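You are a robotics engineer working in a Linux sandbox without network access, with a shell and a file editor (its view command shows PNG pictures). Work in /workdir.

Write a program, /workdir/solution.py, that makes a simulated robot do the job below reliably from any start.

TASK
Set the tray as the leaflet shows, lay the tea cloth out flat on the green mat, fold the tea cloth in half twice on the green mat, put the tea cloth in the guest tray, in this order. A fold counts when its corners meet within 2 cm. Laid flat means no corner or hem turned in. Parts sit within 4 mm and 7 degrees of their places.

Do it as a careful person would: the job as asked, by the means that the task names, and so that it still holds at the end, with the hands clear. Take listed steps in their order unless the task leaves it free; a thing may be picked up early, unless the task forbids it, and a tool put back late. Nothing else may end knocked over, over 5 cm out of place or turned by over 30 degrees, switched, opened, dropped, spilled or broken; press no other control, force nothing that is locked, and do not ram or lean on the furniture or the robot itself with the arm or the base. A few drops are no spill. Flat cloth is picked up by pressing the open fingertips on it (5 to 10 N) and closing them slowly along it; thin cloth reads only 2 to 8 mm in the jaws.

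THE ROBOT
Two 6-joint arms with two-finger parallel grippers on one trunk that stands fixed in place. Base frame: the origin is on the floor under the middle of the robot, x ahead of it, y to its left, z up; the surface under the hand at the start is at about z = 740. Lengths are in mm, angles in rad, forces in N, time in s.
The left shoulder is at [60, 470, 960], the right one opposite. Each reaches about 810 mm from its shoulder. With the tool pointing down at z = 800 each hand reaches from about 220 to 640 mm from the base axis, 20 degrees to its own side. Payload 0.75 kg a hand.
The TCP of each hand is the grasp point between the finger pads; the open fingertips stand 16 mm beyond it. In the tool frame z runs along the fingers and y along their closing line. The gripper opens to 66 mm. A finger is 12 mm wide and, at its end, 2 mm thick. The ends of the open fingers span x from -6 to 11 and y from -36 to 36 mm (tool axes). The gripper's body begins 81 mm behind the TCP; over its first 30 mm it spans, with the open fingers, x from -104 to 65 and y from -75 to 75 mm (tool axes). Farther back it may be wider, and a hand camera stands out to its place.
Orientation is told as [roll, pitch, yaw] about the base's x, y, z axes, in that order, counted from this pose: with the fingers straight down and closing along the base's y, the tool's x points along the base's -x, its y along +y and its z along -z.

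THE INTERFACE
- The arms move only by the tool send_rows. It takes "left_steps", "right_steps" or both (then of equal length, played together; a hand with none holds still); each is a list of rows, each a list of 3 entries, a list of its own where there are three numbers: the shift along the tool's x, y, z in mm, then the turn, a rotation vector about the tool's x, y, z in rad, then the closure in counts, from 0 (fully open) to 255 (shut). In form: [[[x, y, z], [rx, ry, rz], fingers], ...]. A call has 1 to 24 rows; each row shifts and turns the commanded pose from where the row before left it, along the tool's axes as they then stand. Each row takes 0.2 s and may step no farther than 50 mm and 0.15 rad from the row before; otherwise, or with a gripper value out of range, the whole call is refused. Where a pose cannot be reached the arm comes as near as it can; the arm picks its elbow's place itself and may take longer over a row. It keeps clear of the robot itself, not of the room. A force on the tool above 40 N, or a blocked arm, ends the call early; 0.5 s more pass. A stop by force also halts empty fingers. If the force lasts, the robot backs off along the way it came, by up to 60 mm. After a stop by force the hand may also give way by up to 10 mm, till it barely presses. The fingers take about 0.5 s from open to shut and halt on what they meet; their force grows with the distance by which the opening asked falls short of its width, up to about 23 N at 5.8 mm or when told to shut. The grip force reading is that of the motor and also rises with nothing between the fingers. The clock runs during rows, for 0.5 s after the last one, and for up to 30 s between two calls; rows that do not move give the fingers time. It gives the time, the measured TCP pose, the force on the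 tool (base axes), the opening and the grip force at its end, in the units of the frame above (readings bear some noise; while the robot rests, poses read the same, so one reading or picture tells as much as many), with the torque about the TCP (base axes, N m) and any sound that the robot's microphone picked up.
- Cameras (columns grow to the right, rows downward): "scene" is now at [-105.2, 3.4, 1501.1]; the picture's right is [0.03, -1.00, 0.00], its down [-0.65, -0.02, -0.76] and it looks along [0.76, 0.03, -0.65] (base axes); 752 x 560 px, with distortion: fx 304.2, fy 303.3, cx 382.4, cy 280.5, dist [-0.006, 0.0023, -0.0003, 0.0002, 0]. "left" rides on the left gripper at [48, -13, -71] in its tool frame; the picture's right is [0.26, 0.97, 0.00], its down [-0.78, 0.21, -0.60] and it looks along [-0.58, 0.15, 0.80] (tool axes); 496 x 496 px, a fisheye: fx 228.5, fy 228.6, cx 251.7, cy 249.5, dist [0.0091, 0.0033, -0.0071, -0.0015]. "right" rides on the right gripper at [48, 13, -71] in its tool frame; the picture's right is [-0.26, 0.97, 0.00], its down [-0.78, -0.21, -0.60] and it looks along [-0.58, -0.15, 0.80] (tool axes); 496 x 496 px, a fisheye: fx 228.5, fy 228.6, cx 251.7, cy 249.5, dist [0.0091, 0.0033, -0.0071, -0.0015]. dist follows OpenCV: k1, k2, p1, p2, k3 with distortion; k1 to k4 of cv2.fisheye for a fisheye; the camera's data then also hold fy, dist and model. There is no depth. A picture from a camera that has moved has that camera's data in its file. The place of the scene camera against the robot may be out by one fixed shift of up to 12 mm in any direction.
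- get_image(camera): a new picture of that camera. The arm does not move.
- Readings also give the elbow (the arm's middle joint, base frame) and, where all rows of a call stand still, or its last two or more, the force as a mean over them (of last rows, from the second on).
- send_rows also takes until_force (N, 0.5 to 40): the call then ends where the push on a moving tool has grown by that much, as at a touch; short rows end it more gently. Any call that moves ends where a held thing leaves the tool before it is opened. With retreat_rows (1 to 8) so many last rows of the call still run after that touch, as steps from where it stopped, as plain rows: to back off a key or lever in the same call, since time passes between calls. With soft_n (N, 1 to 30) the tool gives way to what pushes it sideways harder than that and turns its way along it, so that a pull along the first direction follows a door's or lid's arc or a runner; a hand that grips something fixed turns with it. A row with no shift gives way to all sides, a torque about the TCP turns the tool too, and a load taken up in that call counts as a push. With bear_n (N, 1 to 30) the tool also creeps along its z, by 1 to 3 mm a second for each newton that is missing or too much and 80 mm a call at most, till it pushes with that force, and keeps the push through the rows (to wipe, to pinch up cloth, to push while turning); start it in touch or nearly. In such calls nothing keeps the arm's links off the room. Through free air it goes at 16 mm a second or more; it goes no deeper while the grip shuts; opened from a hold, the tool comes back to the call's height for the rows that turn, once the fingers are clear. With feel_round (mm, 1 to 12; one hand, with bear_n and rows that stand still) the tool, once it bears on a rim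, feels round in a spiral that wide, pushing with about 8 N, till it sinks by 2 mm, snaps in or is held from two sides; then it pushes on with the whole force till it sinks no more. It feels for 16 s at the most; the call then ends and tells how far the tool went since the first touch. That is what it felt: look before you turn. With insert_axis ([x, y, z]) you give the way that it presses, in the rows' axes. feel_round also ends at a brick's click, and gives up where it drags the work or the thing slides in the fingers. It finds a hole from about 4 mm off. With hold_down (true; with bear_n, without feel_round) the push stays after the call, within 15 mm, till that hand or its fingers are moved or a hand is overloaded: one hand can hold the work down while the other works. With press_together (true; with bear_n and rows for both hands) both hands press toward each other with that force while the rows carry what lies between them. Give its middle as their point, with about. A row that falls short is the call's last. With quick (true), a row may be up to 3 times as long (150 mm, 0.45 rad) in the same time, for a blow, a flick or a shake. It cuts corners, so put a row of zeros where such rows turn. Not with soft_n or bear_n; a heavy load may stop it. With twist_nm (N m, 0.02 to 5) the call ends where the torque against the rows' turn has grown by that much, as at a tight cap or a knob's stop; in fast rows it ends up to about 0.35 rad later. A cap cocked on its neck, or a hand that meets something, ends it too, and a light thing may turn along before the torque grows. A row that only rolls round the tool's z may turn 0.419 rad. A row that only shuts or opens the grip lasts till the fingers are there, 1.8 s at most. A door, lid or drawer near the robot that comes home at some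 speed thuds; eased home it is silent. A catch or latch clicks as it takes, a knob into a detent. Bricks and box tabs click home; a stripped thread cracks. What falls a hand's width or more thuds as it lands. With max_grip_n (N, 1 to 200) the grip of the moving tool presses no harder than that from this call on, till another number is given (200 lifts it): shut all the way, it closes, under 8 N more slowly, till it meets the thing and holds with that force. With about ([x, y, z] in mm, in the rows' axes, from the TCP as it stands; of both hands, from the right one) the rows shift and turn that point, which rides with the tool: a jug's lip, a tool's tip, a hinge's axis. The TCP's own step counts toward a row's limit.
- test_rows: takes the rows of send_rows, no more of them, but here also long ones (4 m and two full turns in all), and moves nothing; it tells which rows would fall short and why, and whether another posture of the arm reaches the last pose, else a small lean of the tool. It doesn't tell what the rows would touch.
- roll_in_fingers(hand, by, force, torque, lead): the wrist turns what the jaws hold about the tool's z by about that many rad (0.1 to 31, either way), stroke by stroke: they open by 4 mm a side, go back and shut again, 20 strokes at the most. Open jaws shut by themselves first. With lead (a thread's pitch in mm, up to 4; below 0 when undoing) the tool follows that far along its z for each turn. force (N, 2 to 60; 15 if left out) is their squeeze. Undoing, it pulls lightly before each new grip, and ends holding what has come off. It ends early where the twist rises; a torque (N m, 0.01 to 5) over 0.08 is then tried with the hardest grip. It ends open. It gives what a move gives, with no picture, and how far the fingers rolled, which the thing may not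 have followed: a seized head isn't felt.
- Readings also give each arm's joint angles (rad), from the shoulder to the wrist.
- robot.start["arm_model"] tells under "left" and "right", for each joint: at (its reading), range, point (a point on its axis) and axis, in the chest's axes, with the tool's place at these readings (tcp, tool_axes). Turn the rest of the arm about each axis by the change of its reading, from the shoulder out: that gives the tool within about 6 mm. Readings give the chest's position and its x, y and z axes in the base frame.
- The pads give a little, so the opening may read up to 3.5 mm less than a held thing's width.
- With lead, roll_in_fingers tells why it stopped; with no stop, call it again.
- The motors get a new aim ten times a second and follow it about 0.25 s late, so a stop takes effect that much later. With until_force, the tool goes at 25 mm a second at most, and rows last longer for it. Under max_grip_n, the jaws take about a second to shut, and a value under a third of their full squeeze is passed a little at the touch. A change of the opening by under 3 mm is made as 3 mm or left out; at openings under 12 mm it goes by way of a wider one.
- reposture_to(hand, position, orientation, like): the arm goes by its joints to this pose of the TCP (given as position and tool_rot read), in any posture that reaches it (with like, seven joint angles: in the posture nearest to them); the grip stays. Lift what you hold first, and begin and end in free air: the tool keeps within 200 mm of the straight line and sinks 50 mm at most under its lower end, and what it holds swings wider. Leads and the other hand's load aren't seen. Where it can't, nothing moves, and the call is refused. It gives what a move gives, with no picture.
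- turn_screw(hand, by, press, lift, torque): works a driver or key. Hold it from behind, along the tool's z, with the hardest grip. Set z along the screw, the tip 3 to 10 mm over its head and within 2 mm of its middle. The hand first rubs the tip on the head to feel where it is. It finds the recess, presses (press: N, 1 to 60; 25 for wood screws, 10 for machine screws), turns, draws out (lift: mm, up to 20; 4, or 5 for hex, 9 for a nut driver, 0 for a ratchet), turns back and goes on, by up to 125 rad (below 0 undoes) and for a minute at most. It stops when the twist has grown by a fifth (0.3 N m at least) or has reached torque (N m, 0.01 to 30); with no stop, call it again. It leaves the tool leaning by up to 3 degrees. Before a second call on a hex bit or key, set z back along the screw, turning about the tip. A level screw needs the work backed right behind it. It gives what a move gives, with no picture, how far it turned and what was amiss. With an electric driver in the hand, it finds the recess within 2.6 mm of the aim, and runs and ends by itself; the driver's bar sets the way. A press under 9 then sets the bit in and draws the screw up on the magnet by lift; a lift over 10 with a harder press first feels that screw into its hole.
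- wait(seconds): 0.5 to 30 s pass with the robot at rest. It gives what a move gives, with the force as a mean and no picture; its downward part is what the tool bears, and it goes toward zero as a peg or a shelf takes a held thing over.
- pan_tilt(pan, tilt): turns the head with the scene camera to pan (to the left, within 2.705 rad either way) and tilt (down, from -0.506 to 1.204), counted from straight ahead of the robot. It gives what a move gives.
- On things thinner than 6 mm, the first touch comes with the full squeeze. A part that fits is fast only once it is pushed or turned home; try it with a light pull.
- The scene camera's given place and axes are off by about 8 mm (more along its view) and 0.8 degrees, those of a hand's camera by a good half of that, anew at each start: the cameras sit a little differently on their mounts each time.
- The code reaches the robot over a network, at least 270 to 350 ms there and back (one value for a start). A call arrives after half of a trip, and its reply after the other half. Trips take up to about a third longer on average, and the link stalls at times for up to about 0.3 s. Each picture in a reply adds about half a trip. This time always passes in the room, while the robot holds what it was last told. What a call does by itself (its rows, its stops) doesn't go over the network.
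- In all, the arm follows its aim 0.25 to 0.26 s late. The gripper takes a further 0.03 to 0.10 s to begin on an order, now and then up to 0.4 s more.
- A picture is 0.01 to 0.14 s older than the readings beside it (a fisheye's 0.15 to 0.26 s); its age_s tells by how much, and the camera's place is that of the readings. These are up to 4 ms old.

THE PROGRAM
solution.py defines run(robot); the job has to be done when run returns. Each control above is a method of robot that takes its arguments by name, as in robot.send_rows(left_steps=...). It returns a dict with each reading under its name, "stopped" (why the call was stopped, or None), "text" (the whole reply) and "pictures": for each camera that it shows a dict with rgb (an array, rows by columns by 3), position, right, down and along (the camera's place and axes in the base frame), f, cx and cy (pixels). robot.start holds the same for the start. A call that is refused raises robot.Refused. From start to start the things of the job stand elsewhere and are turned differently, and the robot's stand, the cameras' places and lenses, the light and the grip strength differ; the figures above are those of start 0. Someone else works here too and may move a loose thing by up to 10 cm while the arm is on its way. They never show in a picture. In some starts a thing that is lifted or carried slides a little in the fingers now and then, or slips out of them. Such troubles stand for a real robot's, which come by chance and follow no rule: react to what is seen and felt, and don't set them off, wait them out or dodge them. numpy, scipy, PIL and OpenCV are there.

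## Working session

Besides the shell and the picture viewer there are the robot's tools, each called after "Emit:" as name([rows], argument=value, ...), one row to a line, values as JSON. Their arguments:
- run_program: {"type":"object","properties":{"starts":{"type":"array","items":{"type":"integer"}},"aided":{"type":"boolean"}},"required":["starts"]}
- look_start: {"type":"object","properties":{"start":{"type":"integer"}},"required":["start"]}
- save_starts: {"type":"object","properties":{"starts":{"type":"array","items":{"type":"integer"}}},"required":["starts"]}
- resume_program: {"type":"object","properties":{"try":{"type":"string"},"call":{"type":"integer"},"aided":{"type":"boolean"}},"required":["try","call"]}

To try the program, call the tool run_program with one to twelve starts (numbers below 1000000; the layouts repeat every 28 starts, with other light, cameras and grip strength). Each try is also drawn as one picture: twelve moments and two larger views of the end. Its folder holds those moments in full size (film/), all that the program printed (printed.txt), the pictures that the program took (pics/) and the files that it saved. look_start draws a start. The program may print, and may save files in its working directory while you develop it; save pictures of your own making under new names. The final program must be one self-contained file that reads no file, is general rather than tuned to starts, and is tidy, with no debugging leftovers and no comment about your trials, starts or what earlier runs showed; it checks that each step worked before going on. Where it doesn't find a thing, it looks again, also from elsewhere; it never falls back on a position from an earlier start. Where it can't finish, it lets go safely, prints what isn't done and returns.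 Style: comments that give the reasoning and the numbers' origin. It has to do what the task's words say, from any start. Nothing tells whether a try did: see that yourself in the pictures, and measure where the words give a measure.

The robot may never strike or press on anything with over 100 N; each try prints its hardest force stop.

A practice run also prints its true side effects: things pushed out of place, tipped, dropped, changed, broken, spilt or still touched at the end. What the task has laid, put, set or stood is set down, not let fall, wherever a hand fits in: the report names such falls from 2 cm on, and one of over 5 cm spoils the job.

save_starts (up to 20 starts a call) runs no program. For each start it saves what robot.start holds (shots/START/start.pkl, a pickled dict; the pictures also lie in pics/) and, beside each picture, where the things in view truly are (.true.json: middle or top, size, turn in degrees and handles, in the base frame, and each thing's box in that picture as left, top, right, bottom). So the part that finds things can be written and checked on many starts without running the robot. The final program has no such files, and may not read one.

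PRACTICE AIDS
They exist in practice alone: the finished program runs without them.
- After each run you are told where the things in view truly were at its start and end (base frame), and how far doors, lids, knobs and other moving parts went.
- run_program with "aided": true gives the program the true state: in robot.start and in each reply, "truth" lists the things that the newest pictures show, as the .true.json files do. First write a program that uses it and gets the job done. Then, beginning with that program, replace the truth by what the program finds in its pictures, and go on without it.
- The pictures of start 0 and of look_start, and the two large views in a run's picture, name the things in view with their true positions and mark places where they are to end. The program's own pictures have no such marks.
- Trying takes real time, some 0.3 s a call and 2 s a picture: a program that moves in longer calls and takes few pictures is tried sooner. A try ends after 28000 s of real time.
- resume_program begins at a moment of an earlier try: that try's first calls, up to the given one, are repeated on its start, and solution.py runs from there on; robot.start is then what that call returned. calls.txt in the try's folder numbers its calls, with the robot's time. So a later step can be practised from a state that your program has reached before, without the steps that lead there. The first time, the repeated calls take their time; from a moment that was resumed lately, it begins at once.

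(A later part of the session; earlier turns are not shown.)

View /workdir/v/a.png

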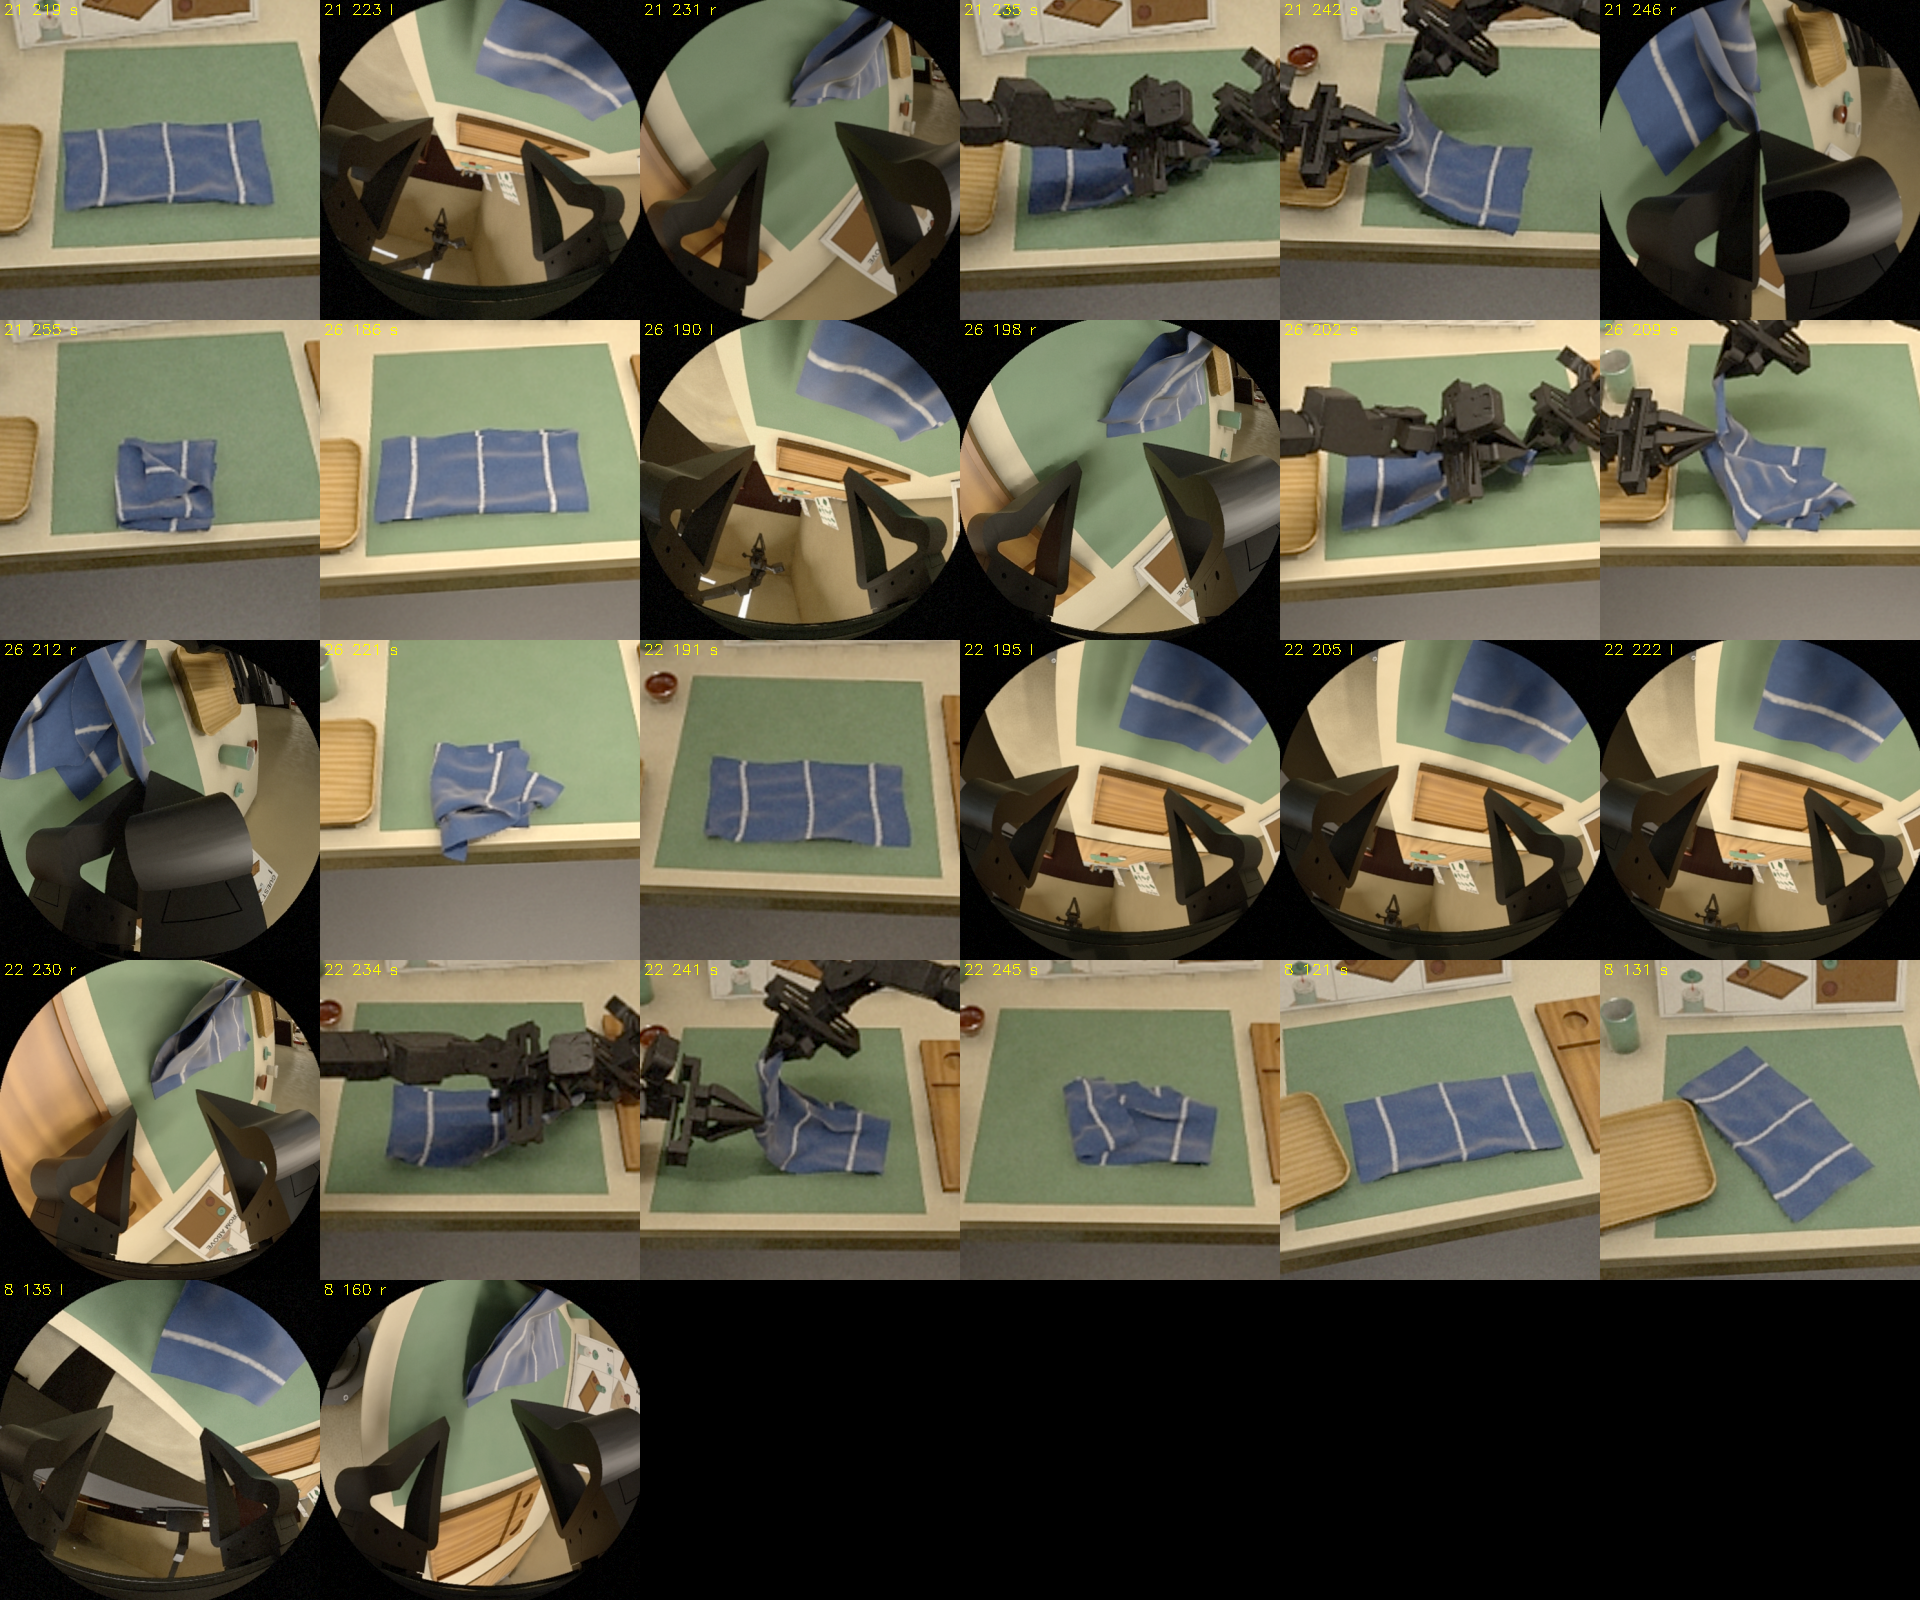

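```bash
cd /workdir; wc -l src/*.py; cat src/10_geometry.py src/40_arms.py
```

```text
  153 src/10_geometry.py
  162 src/20_pictures.py
  181 src/30_calibration.py
  302 src/40_arms.py
   92 src/50_room.py
  147 src/70_seeing_cloth.py
  237 src/80_cloth.py
  240 src/82_spreading.py
  290 src/84_folding.py
   80 src/86_cloth.py
 1884 total
from contextlib import suppress

import cv2
import numpy as np
from scipy.optimize import least_squares
from scipy.spatial.transform import Rotation

HANDS = ("left", "right")
SIDE = {"left": 1.0, "right": -1.0}
UP = np.array([0.0, 0.0, 1.0])
TABLE = 740.0                       # top of the table and of the mat


class Trouble(Exception):
    """A step could not be done; the text says which."""


class Crowded(Trouble):
    def __init__(self):
        super().__init__("the hands would touch each other")


# ---------------------------------------------------------------- geometry

def unit(v):
    v = np.asarray(v, float)
    return v / (np.linalg.norm(v, axis=-1, keepdims=True) + 1e-12)


def norm(v):
    return np.linalg.norm(v, axis=-1)


def at(xy, z):
    """The point(s) xy at height z."""
    xy = np.asarray(xy, float)[..., :2]
    return np.concatenate([xy, np.broadcast_to(np.asarray(z, float), xy.shape[:-1])[..., None]], -1)


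def heading(angle):
    return np.stack([np.cos(angle), np.sin(angle)], -1)


def bearing(v):
    return np.arctan2(v[..., 1], v[..., 0])


def wrap(angle, period=2 * np.pi):
    return (angle + period / 2) % period - period / 2


def turn(vector):
    return cv2.Rodrigues(np.asarray(vector, float))[0]


def turn_of(matrix):
    return Rotation.from_matrix(matrix).as_rotvec()


def about_z(a):
    c, s = np.cos(a), np.sin(a)
    return np.array([[c, -s, 0], [s, c, 0], [0, 0, 1.0]])


def about_y(a):
    c, s = np.cos(a), np.sin(a)
    return np.array([[c, 0, s], [0, 1.0, 0], [-s, 0, c]])


def tool_axes(yaw, tilt=0.0, toward=None):
    """Tool axes: fingers down, the hand camera looking along yaw, then the fingers
    swung by tilt toward the bearing `toward` (yaw itself if left out)."""
    toward = yaw if toward is None else toward
    swing = turn(tilt * np.array([np.sin(toward), -np.cos(toward), 0.0]))
    return swing @ about_z(yaw) @ np.diag([-1.0, 1.0, -1.0])


def yaw_of(axes):
    return bearing(axes[:, 1]) - np.pi / 2


def left_of(v):
    return np.stack([-v[..., 1], v[..., 0]], -1)


def rectangle(place, size):
    """Corners, counter-clockwise from the near right, of a rectangle at (x, y, yaw)."""
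    signs = np.array([[-1, -1], [1, -1], [1, 1], [-1, 1]]) * np.asarray(size) / 2
    return place[:2] + signs @ about_z(place[2])[:2, :2].T


def local(place, points):
    """Points in the axes of a thing at (x, y, yaw)."""
    return (np.asarray(points, float)[..., :2] - place[:2]) @ about_z(place[2])[:2, :2]


def world(place, points):
    return np.asarray(points, float) @ about_z(place[2])[:2, :2].T + place[:2]


# -------------------------------------------------------------- kinematics
# Lengths are those of robot.start["arm_model"] with all joints at zero. The
# reading's third joint is fixed and left out; the left arm's roll joints count
# the other way round.

SHOULDER = {"left": np.array([60.0, 470.0, 960.0]), "right": np.array([60.0, -470.0, 960.0])}
JOINT_SIGN = {"left": np.array([-1.0, 1, 1, -1, 1, -1]), "right": np.ones(6)}
UPPER_ARM = np.array([59.6, 0.0, 300.0])
FOREARM = 300.0
HAND = 199.7
# The joints' ranges less a margin; the elbow and the wrist also stay clear of straight.
JOINT_LOW = np.array([-2.9, -1.7, 0.47, -2.9, 0.2, -2.9])
JOINT_HIGH = np.array([2.9, 1.17, 3.0, 2.9, 2.1, 2.9])


def forward(hand, q):
    """TCP, tool axes, elbow and wrist at joint angles q."""
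    upper = about_z(q[0]) @ about_y(q[1])
    fore = upper @ about_y(q[2])
    axes = fore @ about_z(q[3]) @ about_y(q[4]) @ about_z(q[5])
    elbow = SHOULDER[hand] + upper @ UPPER_ARM
    wrist = elbow + FOREARM * fore[:, 2]
    return wrist + HAND * axes[:, 2], axes, elbow, wrist


def inverse(hand, position, axes):
    """Elbow-up joint angles for a pose, or None beyond the arm's length."""
    w = position - HAND * axes[:, 2] - SHOULDER[hand]
    a, kink = norm(UPPER_ARM), np.arctan2(UPPER_ARM[0], UPPER_ARM[2])
    cosine = (w @ w - a * a - FOREARM ** 2) / (2 * a * FOREARM)
    if abs(cosine) > 1:
        return None
    bend = np.arccos(cosine)
    q0 = np.arctan2(w[1], w[0])
    q1 = (np.arctan2(norm(w[:2]), w[2]) - kink
          - np.arctan2(FOREARM * np.sin(bend), a + FOREARM * cosine))
    q2 = bend + kink
    m = (about_z(q0) @ about_y(q1 + q2)).T @ axes
    return np.array([q0, q1, q2, np.arctan2(m[1, 2], m[0, 2]),
                     np.arccos(np.clip(m[2, 2], -1, 1)), np.arctan2(m[2, 1], -m[2, 0])])


def camera_mount(hand):
    """Nominal place and axes (right, down, along) of a hand camera in its tool frame."""
    s = SIDE[hand]
    along = unit([-0.5767, 0.1528 * s, 0.8025])
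    right = np.array([0.256 * s, 0.9667, 0.0])
    right = unit(right - along * (right @ along))
    return np.array([48.0, -12.7 * s, -70.7]), np.stack([right, np.cross(along, right), along], 1)


MOUNT = {hand: camera_mount(hand) for hand in HANDS}


# ------------------------------------------------------------------ motion
# A joint comes to rest short of its aim by its friction, and the shoulder and elbow sag.
# Both were read off joint angles against commands and are added to the aim beforehand.

FRICTION = np.array([2.3, 12.5, 7.0, 2.5, 3.0, 2.5]) * 1e-3     # rad
TAKE_UP = np.array([2.0, 2.0, 5.0, 4.0, 4.0, 4.0]) * 1e-3       # travel over which it is added
STIFFNESS = 2.0                         # N per mm that the aim lies below a surface
FULL_OPEN = 66.0
FAST, STEADY, SLOW = 34.0, 20.0, 8.0    # mm a row
TURN_ARM = 300.0                        # a turn of 1 rad counts as so many mm of path


def sag(hand, q):
    elbow, wrist = (norm((p - SHOULDER[hand])[:2]) for p in forward(hand, q)[2:])
    return np.array([0, 2.3e-5 * (elbow + 1.4 * wrist), 2.7e-5 * (wrist - elbow), 0, 0, 0])


def between(a, b, share):
    """The pose that share of the way from pose a to pose b."""
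    return a[0] + share * (b[0] - a[0]), a[1] @ turn(share * turn_of(a[1].T @ b[1]))


class Arms:
    """Both arms in the calibrated frame. A pose is (fingertips' middle, tool axes)."""

    def __init__(self, robot):
        self.robot = robot
        self.calibration = Calibration(np.zeros(3), np.zeros(3))
        self.q, self.opening, self.force = {}, {}, {}
        self._read(robot.start)
        self.aim = {hand: self.q[hand] - sag(hand, self.q[hand]) for hand in HANDS}
        self.closure = {hand: 0 for hand in HANDS}

    def _read(self, reply):
        self.reply = reply
        for hand in HANDS:
            axes = Rotation.from_euler("xyz", reply[hand + "_tool_rot"]).as_matrix() @ tool_axes(0.0)
            q = inverse(hand, np.array(reply[hand + "_position"], float), axes)
            read = np.array(reply[hand + "_joint angles"])[[0, 1, 3, 4, 5, 6]] * JOINT_SIGN[hand]
            self.q[hand] = q if q is not None and abs(q - read).max() < 0.02 else read
            self.opening[hand] = reply[hand + "_grip_width"]
            self.force[hand] = np.array(reply.get(hand + "_mean force", reply[hand + "_contact_force"]))

    def pose(self, hand, q=None):
        position, axes = self.calibration.tool(hand, self.q[hand] if q is None else q)
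        return position + axes @ TIP, axes

    def joints(self, hand, pose):
        return self.calibration.joints(hand, pose[0] - pose[1] @ TIP, pose[1])

    def look(self, camera):
        view = View(camera, self.robot.get_image(camera=camera)["pictures"][camera])
        view.opening = self.opening.get(camera)
        view.image *= self.calibration.gain.get(camera, 1)
        return self.calibration.place(view)

    def _send(self, aims, bearable="as was asked", **options):
        """Play joint aims, one a row and hand. Returns whether it was stopped for the bearable reason."""
        count = len(next(iter(aims.values())))
        size = int(np.ceil(count / np.ceil(count / 24)))
        for first in range(0, count, size):
            steps = {}
            for hand, series in aims.items():
                steps[hand + "_steps"] = rows = []
                position, axes = forward(hand, self.aim[hand])[:2]
                for aim, closure in series[first:first + size]:
                    ahead, turned = forward(hand, aim)[:2]
                    shift, twist = (ahead - position) @ axes, turn_of(axes.T @ turned)
                    rows.append([shift.round(3).tolist(), twist.round(5).tolist(), int(closure)])
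                    position, axes, self.aim[hand], self.closure[hand] = ahead, turned, aim, closure
            reply = self.robot.send_rows(**steps, **options)
            self._read(reply)
            if reply["stopped"]:
                for hand in aims:       # a stop sets the command to the measured pose
                    self.aim[hand] = self.q[hand].copy()
                if bearable not in reply["stopped"]:
                    raise Trouble("a move was " + reply["stopped"].split(";")[0])
                return True
        return False

    def _track(self, hand, poses, lengths, shares):
        """Joint angles at those shares of a chain of straight lines from the present pose."""
        chain = [self.pose(hand)] + poses
        ends = np.r_[0, np.cumsum(lengths)]
        track = []
        for s in shares * ends[-1]:
            i = min(np.searchsorted(ends, s, "right"), len(poses)) - 1
            track.append(self.joints(hand, between(chain[i], chain[i + 1], (s - ends[i]) / lengths[i])))
        if track[-1] is None:
            raise Trouble("the %s hand can't reach %s" % (hand, poses[-1][0].round()))
        # Where the line leaves the arm's range, the joints go straight across the gap.
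        track = [self.q[hand]] + track
        known = [i for i, q in enumerate(track) if q is not None]
        return np.array([np.interp(np.arange(1, len(track)), known, [track[i][j] for i in known])
                         for j in range(6)]).T

    def _lengths(self, hand, poses):
        chain = [self.pose(hand)] + poses
        return [max(norm(b[0] - a[0]), TURN_ARM * norm(turn_of(a[1].T @ b[1])), 1e-3)
                for a, b in zip(chain, chain[1:])]

    def move(self, paths, speed=FAST, opening=None, free=True, **options):
        """Move hands through poses: paths is {hand: pose or list of poses}. Paths with equally
        many poses keep step. opening is one width, or two between which it changes on the way.
        free says that the hands end clear of everything."""
        paths = {hand: path if isinstance(path, list) else [path] for hand, path in paths.items()}
        lengths = {hand: self._lengths(hand, path) for hand, path in paths.items()}
        if len({len(path) for path in paths.values()}) == 1:
            lengths = dict.fromkeys(paths, np.max(list(lengths.values()), 0))
        length = max(sum(legs) for legs in lengths.values())
        count = int(np.ceil(length / speed))
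        while True:
            # Ease in and out, so that nothing swings and the joints end on their friction's edge.
            pace = np.ones(count)
            if length > 8:
                pace = np.r_[0.5, pace[1:], 0.55, 0.25]
            shares = np.cumsum(pace) / pace.sum()
            tracks = {hand: self._track(hand, path, lengths[hand], shares) for hand, path in paths.items()}
            aims, leans = {}, {}
            for hand, track in tracks.items():
                closures = [self.closure[hand] if opening is None else
                            self.counts(np.interp(share, (0, 1), np.broadcast_to(opening, 2))) for share in shares]
                before = self.q[hand]
                lean = np.clip((self.aim[hand] + sag(hand, before) - before) / FRICTION, -1, 1)
                aims[hand], sure = [], np.zeros(6)
                for q, closure in zip(track, closures):
                    lean = np.clip(lean + (q - before) / TAKE_UP, -1, 1)
                    sure = np.where((q - before) * lean >= 0, sure + abs(q - before), 0)
                    aims[hand].append((q - sag(hand, q) + lean * FRICTION, closure))
                    before = q
                leans[hand] = lean, sure > 2 * TAKE_UP
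            if all(self._within_a_row(hand, aims[hand]) for hand in aims):
                break
            count += 1 + count // 4
        gaps = [hands_apart([self.pose(hand, tracks[hand][i] if hand in tracks else None) for hand in HANDS])
                for i in range(len(shares))]
        if min(gaps) < min(-4.0, gaps[0] - 1):      # the model is some 15 mm too fat
            raise Crowded()
        stopped = self._send(aims, **options)
        if free and not stopped:
            # What a joint still lacks is a steady error of the aim; later moves make up for it.
            for hand, (lean, moved) in leans.items():
                resting = self.q[hand] - sag(hand, self.q[hand]) + lean * FRICTION
                self.aim[hand] = np.where(moved, resting, self.aim[hand])
        return stopped

    def _within_a_row(self, hand, aims):
        poses = [forward(hand, aim)[:2] for aim in [self.aim[hand]] + [a[0] for a in aims]]
        return all(norm(b[0] - a[0]) < 49 and norm(turn_of(a[1].T @ b[1])) < 0.147
                   for a, b in zip(poses, poses[1:]))

    def centre(self, targets, offset=np.zeros(3), within=0.7):
        """Bring the fingertips, or a point at that offset from them in the tool's axes, over
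        {hand: (x, y)}. Only the arm's foot and the wrist turn: they have little friction."""
        def spot(hand, q):
            position, axes = self.calibration.tool(hand, q)
            return (position + axes @ (TIP + offset))[:2]

        for _ in range(4):
            aims = {}
            for hand, target in targets.items():
                here = spot(hand, self.q[hand])
                if norm(target[:2] - here) > within:
                    joints = np.eye(6)[[0, 4]]
                    levers = np.array([spot(hand, self.q[hand] + 1e-3 * j) - here for j in joints]) / 1e-3
                    change = np.linalg.solve(levers.T, target[:2] - here) @ joints
                    aims[hand] = [(self.aim[hand] + np.clip(1.1 * change, -0.03, 0.03), self.closure[hand])]
            if not aims:
                break
            self._send(aims)

    @staticmethod
    def counts(opening):
        return int(round(255 * (1 - np.clip(opening / FULL_OPEN, 0, 1))))

    def grip(self, hands, openings, **options):
        """Rows that stand still and take the fingers through these openings (mm)."""
        self._send({hand: [(self.aim[hand], self.counts(w)) for w in openings] for hand in hands}, **options)

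    def glide(self, hands, openings):
        """The same at an even 0.2 s a row: a slight roll to and fro keeps rows from waiting."""
        roll = np.array([0, 0, 0, 0, 0, 0.002])
        aims = {hand: self.aim[hand] for hand in hands}
        rows = {hand: [(aims[hand] + i % 2 * roll, self.counts(w)) for i, w in enumerate(openings)] for hand in hands}
        # Cloth that brushes the pads while it buckles can count as a thing that got lost.
        if self._send(rows, "left the tool"):
            self._send({hand: rows[hand][-1:] for hand in hands}, "left the tool")

    def press(self, hands, force):
        """With the fingertips on something, shift their aim until they push with about that force.
        Returns how far each aim was raised."""
        raised = dict.fromkeys(hands, 0.0)
        for _ in range(5):
            aims = {}
            for hand in hands:
                step = np.clip((self.force[hand][2] - force) / STIFFNESS, -4, 3)
                position, axes = forward(hand, self.aim[hand])[:2]
                aim = inverse(hand, position + step * UP, axes)
                if abs(step) > 1.2 and aim is not None:
                    aims[hand] = [(aim, self.closure[hand])]
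                    raised[hand] += step
            if not aims:
                break
            self._send(aims)
        return raised

    def reaches(self, hand, pose):
        """Whether the pose leaves every joint room for corrections."""
        q = self.joints(hand, pose)
        return q is not None and (q > JOINT_LOW + 0.09).all() and (q < JOINT_HIGH - 0.06).all()

    def swung(self, hand, point, axes, least=0.0, most=1.3):
        """A pose at point: these axes with the fingers swung away from the shoulder (close by,
        toward it) just as far as the reach needs. None if there is none."""
        outward = bearing(point - SHOULDER[hand])
        for tilt in sorted(np.arange(least - 0.6, most + 1e-6, 0.03), key=lambda tilt: abs(tilt - least)):
            pose = np.array(point, float), turn(tilt * np.array([np.sin(outward), -np.cos(outward), 0])) @ axes
            if self.reaches(hand, pose):
                return pose
        return None

    def reaching(self, hand, point, yaw=None, least=0.0, most=1.0):
        """The same from upright fingers."""
        yaw = bearing(point - SHOULDER[hand]) if yaw is None else yaw
        return self.swung(hand, point, tool_axes(yaw), least, most)

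    def shift(self, hands, ways, speed):
        """Move hands through the offsets ways(tool axes) from where they are, as far as they reach."""
        paths = {}
        for hand in hands:
            point, axes = self.pose(hand)
            path = [self.swung(hand, point + way, axes) for way in ways(axes)]
            if any(path):
                paths[hand] = [pose for pose in path if pose]
        if paths:
            self.move(paths, speed)

    def parked(self, hand):
        """Beside the table's middle, where the hand hides nothing from the scene camera."""
        return np.array([290.0, 640.0 * SIDE[hand], 985.0]), tool_axes(0.0)

    def park(self, hands=HANDS):
        paths = {}
        for hand in hands:
            position, axes = self.pose(hand)
            # Up first: at 900 the fingertips clear all that stands on the table.
            rise = self.swung(hand, at(position, 900.0), axes) if position[2] < 880 else None
            paths[hand] = ([rise] if rise else []) + [self.parked(hand)]
        # Hands that are in each other's way go one by one; where rising would meet, straight out.
        for order in ([hands], [hands[:1], hands[1:]], [hands[1:], hands[:1]]):
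            for first in (0, -1):
                try:
                    for group in filter(None, order):
                        self.move({hand: paths[hand][first:] for hand in group})
                    return
                except Crowded:
                    pass
        raise Crowded()


def calibrate(arms):
    """Find mat and tray, and fit the errors of arms and cameras."""
    arms.park()
    for pan, tilt in ((0.0, 0.85), (0.0, 0.7), (0.25, 0.95), (-0.25, 0.95)):
        arms.robot.pan_tilt(pan=pan, tilt=tilt)
        arms.robot.wait(seconds=0.5)
        scene = arms.look("scene")
        mat, tray = find_mat_and_tray(scene)
        if mat is not None and tray is not None:
            break
    else:
        raise Trouble("the green mat or the guest tray was not found")
    calibration = arms.calibration = Calibration(mat, tray)
    views = {"scene": [scene], "left": [], "right": []}
    # Each hand looks at the edges from places and turns that move every joint. Entries:
    # x from the mat's middle, y from it toward the hand's side, height, yaw inward, tilt.
    near_mat = [(-160, 40, 980, 0.2, 0.0), (-60, 20, 900, 0.9, 0.4), (-150, 0, 890, -0.1, 0.0)]
    aside = [(-130, 290, 960, 0.5, 0.0), (0, 270, 900, 0.8, 0.0), (-140, 250, 900, 0.0, 0.35)]
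    for first in HANDS:
        for stations in zip(near_mat, aside):
            poses = {}
            for hand in HANDS:
                x, y, z, yaw, tilt = stations[hand != first]
                point = at(mat[:2] + [x, y * SIDE[hand]], z)
                point[0] = np.clip(point[0], 280, 430)      # short of the leaflet
                poses[hand] = arms.reaching(hand, point, -yaw * SIDE[hand], tilt)
            arms.move({hand: pose for hand, pose in poses.items() if pose})
            arms.grip(HANDS, [FULL_OPEN])
            for hand in HANDS:
                views[hand].append(arms.look(hand))
    for series in views.values():
        calibration.balance(series)
        for view in series:
            calibration.add(view)
    fitted = calibration.solve()
    calibration.sightings = []
    for hand in HANDS:
        if fitted.get((hand, "mat"), 0) < 200 or fitted.get((hand, "fingers"), 0) < 100:
            raise Trouble("the %s hand's camera could not be calibrated" % hand)
    return fitted
```

```bash
cd /workdir; cat src/50_room.py src/80_cloth.py
```

```text
# --------------------------------------------------------------- obstacles

BASKET_SIZE = np.array([180.0, 200.0])
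BASKET_TOP = TABLE + 30.0
BASKET_FLOOR = TABLE + 5.0
LEAFLET_TOP = TABLE + 270.0


# The gripper as boxes in its tool frame, from its silhouettes: the fingers' rails, the block
# on its stalk, the camera, the motor with the wrist.
HAND_BOXES = np.array([[[-38, -77, -112], [30, 77, -64]], [[-116, -30, -138], [-30, 30, -94]],
                       [[28, -28, -112], [66, 28, -55]], [[-42, -42, -235], [46, 42, -110]]]) - TIP
HAND_BODY = np.concatenate([np.stack(np.meshgrid(*(np.linspace(a, b, 2 + int((b - a) / 24)) for a, b in box.T)), -1)
                           .reshape(-1, 3) for box in HAND_BOXES])


def hand_points(opening):
    """Points all over a hand in its tool axes, counted from the fingertips' middle. A finger
    widens from 12 x 2 mm at its end to about 44 x 42 mm at the body."""
    fingers = [[x - TIP[0], s * (opening / 2 + y), -back] for back in (0, 8, 16, 26, 38, 52, 68, 84)
               for x in (max(-1.5 - 0.38 * back, -22), 3.5, min(8.5 + 0.2 * back, 22))
               for y in (0, 2 + back / 2) for s in (-1, 1)]
    return np.concatenate([HAND_BODY, fingers])


def hands_apart(poses):
    """The gap between the two grippers at these poses."""
    if norm(poses[0][0] - poses[1][0]) > 450:
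        return 100.0
    gaps = []
    for (position, axes), (other, other_axes) in (poses, poses[::-1]):
        points = ((position + hand_points(50.0) @ axes.T - other) @ other_axes)[:, None]
        beyond = np.maximum(HAND_BOXES[:, 0] - points, points - HAND_BOXES[:, 1])
        gaps.append((norm(np.maximum(beyond, 0)) + np.minimum(beyond.max(-1), 0)).min())
    return min(*gaps, 100.0)


class Room:
    """What stands on the table, each thing as an upright box with rounded corners."""

    def __init__(self):
        self.things = {}
        self.put("deck", (-130, 0, 0), (600, 1600), 845.0)     # the robot's own, as the hand cameras show it

    def put(self, name, place, size, top, rounding=0.0):
        self.things[name] = np.array(place, float), np.array(size) / 2 - rounding, top, rounding

    def beside(self, name, points):
        """How far points lie outside a thing, seen from above."""
        if name not in self.things:
            return np.full(np.shape(points)[:-1], np.inf)
        place, half, _, rounding = self.things[name]
        beyond = abs(local(place, points)) - half
        return norm(np.maximum(beyond, 0)) + np.minimum(beyond.max(-1), 0) - rounding

    def distance(self, points, skip=()):
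        """The least gap between any of the points and any thing."""
        return min((np.maximum(self.beside(name, points), points[..., 2] - thing[2]).min()
                    for name, thing in self.things.items() if name not in skip), default=np.inf)

    def clearance(self, pose, opening, skip=()):
        """The gap that a hand leaves to the things, and its body to the table."""
        points = pose[0] + hand_points(opening) @ pose[1].T
        return min(self.distance(points, skip), points[:len(HAND_BODY), 2].min() - TABLE)

    def find_basket(self, scene, tray):
        """By its size. Cloth in it hides stretches of the rim, so it is also tried with the cloth."""
        plan = Plan(scene, (480, 100), (560, 1100), BASKET_TOP - 5, 2.0)
        elsewhere = (abs(local(tray, plan.grid)) < TRAY_SIZE / 2 + 30).all(-1) | (self.beside("leaflet", plan.grid) < 0)
        bamboo = opened(is_bamboo(plan.image) & ~elsewhere, 2)
        for mask in (bamboo, closed(bamboo | cloth_mask(plan), 3)):
            for outline in plan.blobs(mask, 1500):
                place, size = box_of(outline)
                within = (abs(local(place, plan.grid)) < size / 2).all(-1)
                if (abs(np.sort(size) - BASKET_SIZE) < 22).all() and bamboo[within].mean() > 0.05:
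                    self.put("basket", place, np.maximum(size, BASKET_SIZE[np.argsort(size)]), BASKET_TOP, 25.0)
                    return

    def find_leaflet(self, scene, mat):
        """The leaflet leans back from its foot, which is the near border of the big pale patch."""
        plan = Plan(scene, mat[:2] + [290, 0], (320, 900), TABLE, 2.0)
        for outline in plan.blobs(opened(is_pale(plan.image), 3), 15000)[:1]:
            ys = np.unique(outline[:, 1])
            xs = np.array([outline[outline[:, 1] == y, 0].min() for y in ys])
            half = len(ys) // 2
            slope = np.median((xs[half:2 * half] - xs[:half]) / (ys[half:2 * half] - ys[:half]))
            foot = np.median(xs - slope * ys)
            ends = np.percentile(ys[abs(xs - slope * ys - foot) < 12], [0, 100])
            place = np.array([foot + slope * ends.mean(), ends.mean(), -np.arctan(slope)])
            self.put("leaflet", np.r_[world(place, [90, 0]), place[2]], (180, np.ptp(ends) + 10), LEAFLET_TOP)


# ------------------------------------------------------ handling the cloth

PINCH_FORCE = 7.0       # N on the open fingertips; the task says 5 to 10
CORNER_GRIP = 42.0      # openings to pinch from: narrow at a corner, to gather little,
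WIDE_GRIP = 58.0        # and wide where it is crumpled, so that all layers buckle
CORNER_TILT = 0.3       # keeps the grippers' bodies apart at the two ends of a hem
# How a hanging strip comes down taut while its foot stays put, from a catenary that
# friction just holds: the hand's way ahead and its height, as shares of the length.
LAYING = np.array([[0, 1.05], [0.17, 0.93], [0.35, 0.82], [0.52, 0.69], [0.68, 0.54], [0.8, 0.41],
                   [0.88, 0.29], [0.94, 0.18], [0.98, 0.08], [1, 0]])


def rising(start, end):
    """Stations from one to another, up first and across later."""
    shares = np.arange(1, 7)[:, None] / 6
    return start + shares ** np.array([1.5, 1.5, 0.8, 1.5, 1.5])[:len(start)] * (end - start)


def laying(start, end, length):
    """Stations that lay down what hangs by that length. What the way has beyond the length
    is used up early: brushing over the mat turns the hem backward, so that it can't tuck in."""
    way = norm((end - start)[:2])
    brushed = np.minimum(np.linspace(0, 2.2, len(LAYING)), 1) * max(way - length, 0)
    ahead = LAYING[:, 0] * length + brushed
    stations = start + (ahead / ahead[-1])[:, None] * (end - start)
    stations[:, 2] = end[2] + LAYING[:, 1] * length
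    return stations


def upper(axes):
    """The way from a leaning hand's middle to its upper finger; nil if both are level."""
    return axes[:, 1] * np.clip(axes[2, 1] / 0.4, -1, 1)


class Pair:
    """Both hands as they hold one line of the cloth. A station is that line's middle (x, y, z),
    its bearing from the right hand to the left, and its length."""

    def __init__(self, arms, room, poses, upright=False):
        self.arms, self.room = arms, room
        left, right = (poses[hand][0] for hand in HANDS)
        self.start = np.r_[(left + right) / 2, bearing(left - right), norm((left - right)[:2])]
        self.axes = {hand: tool_axes(yaw_of(axes), CORNER_TILT) if upright else axes
                     for hand, (_, axes) in poses.items()}

    def station(self, xy, z, turned=0.0):
        return np.r_[xy, z, self.start[3] + turned, self.start[4]]

    def paths(self, stations, leans=0.0):
        """The hands' poses at the stations, leaning back by so much; None if they can't reach or would meet."""
        paths = {hand: [] for hand in HANDS}
        for (x, y, z, angle, span), lean in zip(stations, np.broadcast_to(leans, len(stations))):
            swing = turn(-lean * at(heading(angle), 0.0)) @ about_z(angle - self.start[3])
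            poses = [self.arms.swung(hand, at([x, y] + SIDE[hand] * span / 2 * heading(angle), z),
                                     swing @ self.axes[hand]) for hand in HANDS]
            if not all(poses) or hands_apart(poses) < 6 or min(self.room.clearance(pose, 0.0) for pose in poses) < 3:
                return None
            for hand, pose in zip(HANDS, poses):
                paths[hand].append(pose)
        return paths

    def go(self, stations, speed, leans=0.0, **options):
        paths = self.paths(stations, leans)
        if paths is None:
            raise Trouble("the hands can't reach where the cloth has to go")
        self.arms.move(paths, speed, **options)


class ClothHands:
    """Looking at the cloth, pinching it, stroking it and letting it go."""

    def __init__(self, arms, room):
        self.arms, self.room = arms, room
        self.mat, self.tray = arms.calibration.value["mat"], arms.calibration.value["tray"]

    def survey(self):
        """The cloth's outline from the scene camera, with the hands out of the way."""
        self.arms.park()
        scene = self.arms.look("scene")
        self.room.find_leaflet(scene, self.mat)
        self.room.find_basket(scene, self.tray)
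        shape = Shape.seen(scene, self.mat[:2], (560, 1300))
        if shape is None:
            raise Trouble("the tea cloth is not to be seen")
        return shape

    def free_width(self):
        """The stretch of y over which the mat is free of the basket."""
        ys = self.mat[1] + np.arange(-200.0, 201.0, 2.0)
        xs = self.mat[0] + np.arange(-170.0, 171.0, 20.0)
        free = self.room.beside("basket", np.stack(np.meshgrid(xs, ys), -1)).min(1) > 0
        return ys[0], ys[np.argmin(np.r_[free, False]) - 1]

    def margin(self, points):
        """How far points lie inside the mat and off the basket."""
        return min((MAT_SIZE / 2 - abs(local(self.mat, points))).min(), self.room.beside("basket", points).min())

    def fits(self, hand, pose, opening):
        return pose is not None and self.arms.reaches(hand, pose) and self.room.clearance(pose, opening) > 2

    def come_over(self, poses, opening):
        """To low poses; from afar by way of a height that clears all on the table."""
        paths = {}
        for hand, (point, axes) in poses.items():
            above = None
            if norm((self.arms.pose(hand)[0] - point)[:2]) > 100:
                above = self.arms.swung(hand, at(point + [0, 50 * SIDE[hand], 0], max(point[2], 880.0)), axes)
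            paths[hand] = [above or (point, axes), (point, axes)]
        self.arms.move(paths, opening=opening)

    def close_up(self, poses, height, size):
        """Hover over the poses and outline the cloth there with each hand's own camera."""
        self.come_over({hand: self.arms.swung(hand, point + height * UP, axes) or (point + 45 * UP, axes)
                        for hand, (point, axes) in poses.items()}, FULL_OPEN)
        self.arms.grip(poses, [FULL_OPEN])
        return {hand: Shape.seen(self.arms.look(hand), point, size, point[2], size / 400, 1000)
                for hand, (point, _) in poses.items()}

    def touching(self, hand, xy, yaw, opening, liked=0.0):
        """Both fingertips on the cloth round xy, closing across yaw, and tilted as near to `liked` as
        reach and room allow. The tilt is about the closing line, so that both fingers press alike."""
        floor = TRAY_FLOOR if self.room.beside("tray", xy) < 0 else TABLE
        for tilt in sorted(np.arange(-0.32, 0.86, 0.04), key=lambda tilt: abs(tilt - liked)):
            axes = tool_axes(yaw, tilt)
            # Tilted, a fingertip stands on its corner, 5 mm from its middle.
            point = at(xy, floor) - axes @ np.array([5.0, 0, 0.9]) * np.clip(tilt / 0.15, -1, 1)
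            if self.arms.reaches(hand, (point, axes)) and self.arms.joints(hand, (point + 45 * UP, axes)) is not None \
                    and self.room.clearance((point, axes), opening, ["tray"] * (floor > TABLE)) > 4:
                return point, axes
        return None

    def corner_pose(self, hand, shape, corner, yaw, opening=CORNER_GRIP):
        """The pinch nearest to a corner that has both fingertips well on the cloth, or None."""
        across = left_of(heading(yaw)) * (opening / 2 + 1)
        for inset in np.arange(22.0, 80.0, 2.0):
            spots = corner.tip + inset * corner.inward + np.arange(-10, 11, 2)[:, None] * left_of(corner.inward)
            margins = np.minimum(shape.depth(spots + across), shape.depth(spots - across))
            if margins.max() > 5.5:
                return self.touching(hand, spots[margins.argmax()], yaw, opening, CORNER_TILT)
        return None

    def corner_poses(self, hand, shape, corner):
        """The best few pinches. Closing across the corner leaves the least crease; other ways
        serve where reach or room forbid that."""
        poses = []
        for twist in (0.0, 0.4, -0.4, 0.8, -0.8, np.pi / 2):
            for flip in (0.0, np.pi):
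                pose = len(poses) < 5 and self.corner_pose(hand, shape, corner, bearing(corner.inward) + twist + flip)
                poses += [pose] if pose else []
        return poses

    def bear_down(self, poses, force):
        """From just above, press the fingertips on the cloth. Returns each aim's height over its pose."""
        self.arms.move({hand: (point - 2 * UP, axes) for hand, (point, axes) in poses.items()}, SLOW, free=False)
        return {hand: raised - 2 for hand, raised in self.arms.press(poses, force).items()}

    def pinch(self, poses, opening, lift=20.0):
        """Press the open fingertips on the cloth, close slowly and lift a little. Returns the
        hands that got nothing."""
        arms = self.arms
        self.come_over({hand: (point + 30 * UP, axes) for hand, (point, axes) in poses.items()}, opening)
        self.bear_down(poses, PINCH_FORCE)
        # Under 12 mm the jaws go by way of a wider opening, so the last step is one jump.
        arms.glide(poses, np.linspace(opening, 14, 9)[1:])
        arms.grip(poses, [0, 0])
        arms.move({hand: (point + lift * UP, axes) for hand, (point, axes) in poses.items()}, SLOW)
        return [hand for hand in poses if not self.holds(hand)]

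    def holds(self, hand):
        return self.arms.closure[hand] == 255 and self.arms.opening[hand] > 0.6

    def pinch_corners(self, corners, poses):
        """Pinch {hand: corner} at about these poses, each placed anew by a close look.
        Returns how far from the tips the hands hold."""
        insets = {}
        for opening in (CORNER_GRIP, WIDE_GRIP):
            for hand, near in self.close_up(poses, 70.0, 180.0).items():
                if near is None or near.depth(poses[hand][0][:2]) < 0:
                    raise Trouble("a corner of the tea cloth is not where it was")
                found = near.nearest(corners[hand].tip, 25) or corners[hand]
                pose = self.corner_pose(hand, near, found, yaw_of(poses[hand][1]), opening) or poses[hand]
                poses, insets[hand] = {**poses, hand: pose}, norm(pose[0][:2] - found.tip)
            poses = {hand: poses[hand] for hand in self.pinch(poses, opening)}
            if not poses:
                return insets
        raise Trouble("a corner of the tea cloth could not be pinched")

    def unpinch(self, hands, opening):
        """The pinch backwards: pressing while the fingers open irons its crease out."""
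        poses = {}
        for hand in hands:
            point, axes = self.arms.pose(hand)
            poses[hand] = self.touching(hand, point[:2], yaw_of(axes), opening, CORNER_TILT)
        pressing = {hand: pose for hand, pose in poses.items() if pose}
        if pressing and hands_apart([pressing.get(hand) or self.arms.pose(hand) for hand in HANDS]) > 2:
            self.bear_down(pressing, PINCH_FORCE - 1)
        self.arms.glide(hands, np.r_[np.linspace(14, opening, 6), opening, opening])
        self.back_off(hands)

    def let_go(self, hands):
        self.arms.grip(hands, [32.0])
        self.back_off(hands)

    def slip_off(self, hands):
        """Leaning hands let go: the lower finger stays while the jaws open, then slides out from under."""
        poses = {hand: self.arms.pose(hand) for hand in hands}
        poses = {hand: (point + 7 * upper(axes), axes) for hand, (point, axes) in poses.items()}
        self.arms.move(poses, 4, opening=14.0)
        self.arms.grip(hands, [14.0])
        self.arms.shift(hands, lambda axes: [rise * UP - back * axes[:, 2]
                                             for back, rise in ((30, -6), (50, 12), (60, 50))], SLOW)

    def back_off(self, hands):
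        self.arms.shift(hands, lambda axes: (12 * UP, 20 * UP - 50 * axes[:, 2]), 14)

    def stroking(self, hand, points):
        """The poses of a stroke with shut fingers through these points, or None."""
        yaw = bearing(np.mean(points, 0) - SHOULDER[hand][:2])
        farthest = max(points, key=lambda xy: norm(xy - SHOULDER[hand][:2]))
        for yaw in (yaw, yaw + 0.6, yaw - 0.6):
            pose = self.touching(hand, farthest, yaw, 0.0)
            if pose:
                path = [(pose[0] + at(xy - farthest, 0.0), pose[1]) for xy in points]
                if all(self.fits(hand, pose, 0.0) for pose in path):
                    return path
        return None

    def stroke(self, paths):
        """Press shut fingertips on the cloth and slide them: the cloth clings to them more than to the mat."""
        starts = {hand: path[0] for hand, path in paths.items()}
        self.come_over({hand: (point + 35 * UP, axes) for hand, (point, axes) in starts.items()}, 0.0)
        heights = self.bear_down(starts, PINCH_FORCE)
        self.arms.move({hand: [(point + (heights[hand] - 1) * UP, axes) for point, axes in path]
                        for hand, path in paths.items()}, SLOW, free=False)
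        self.back_off(paths)
```

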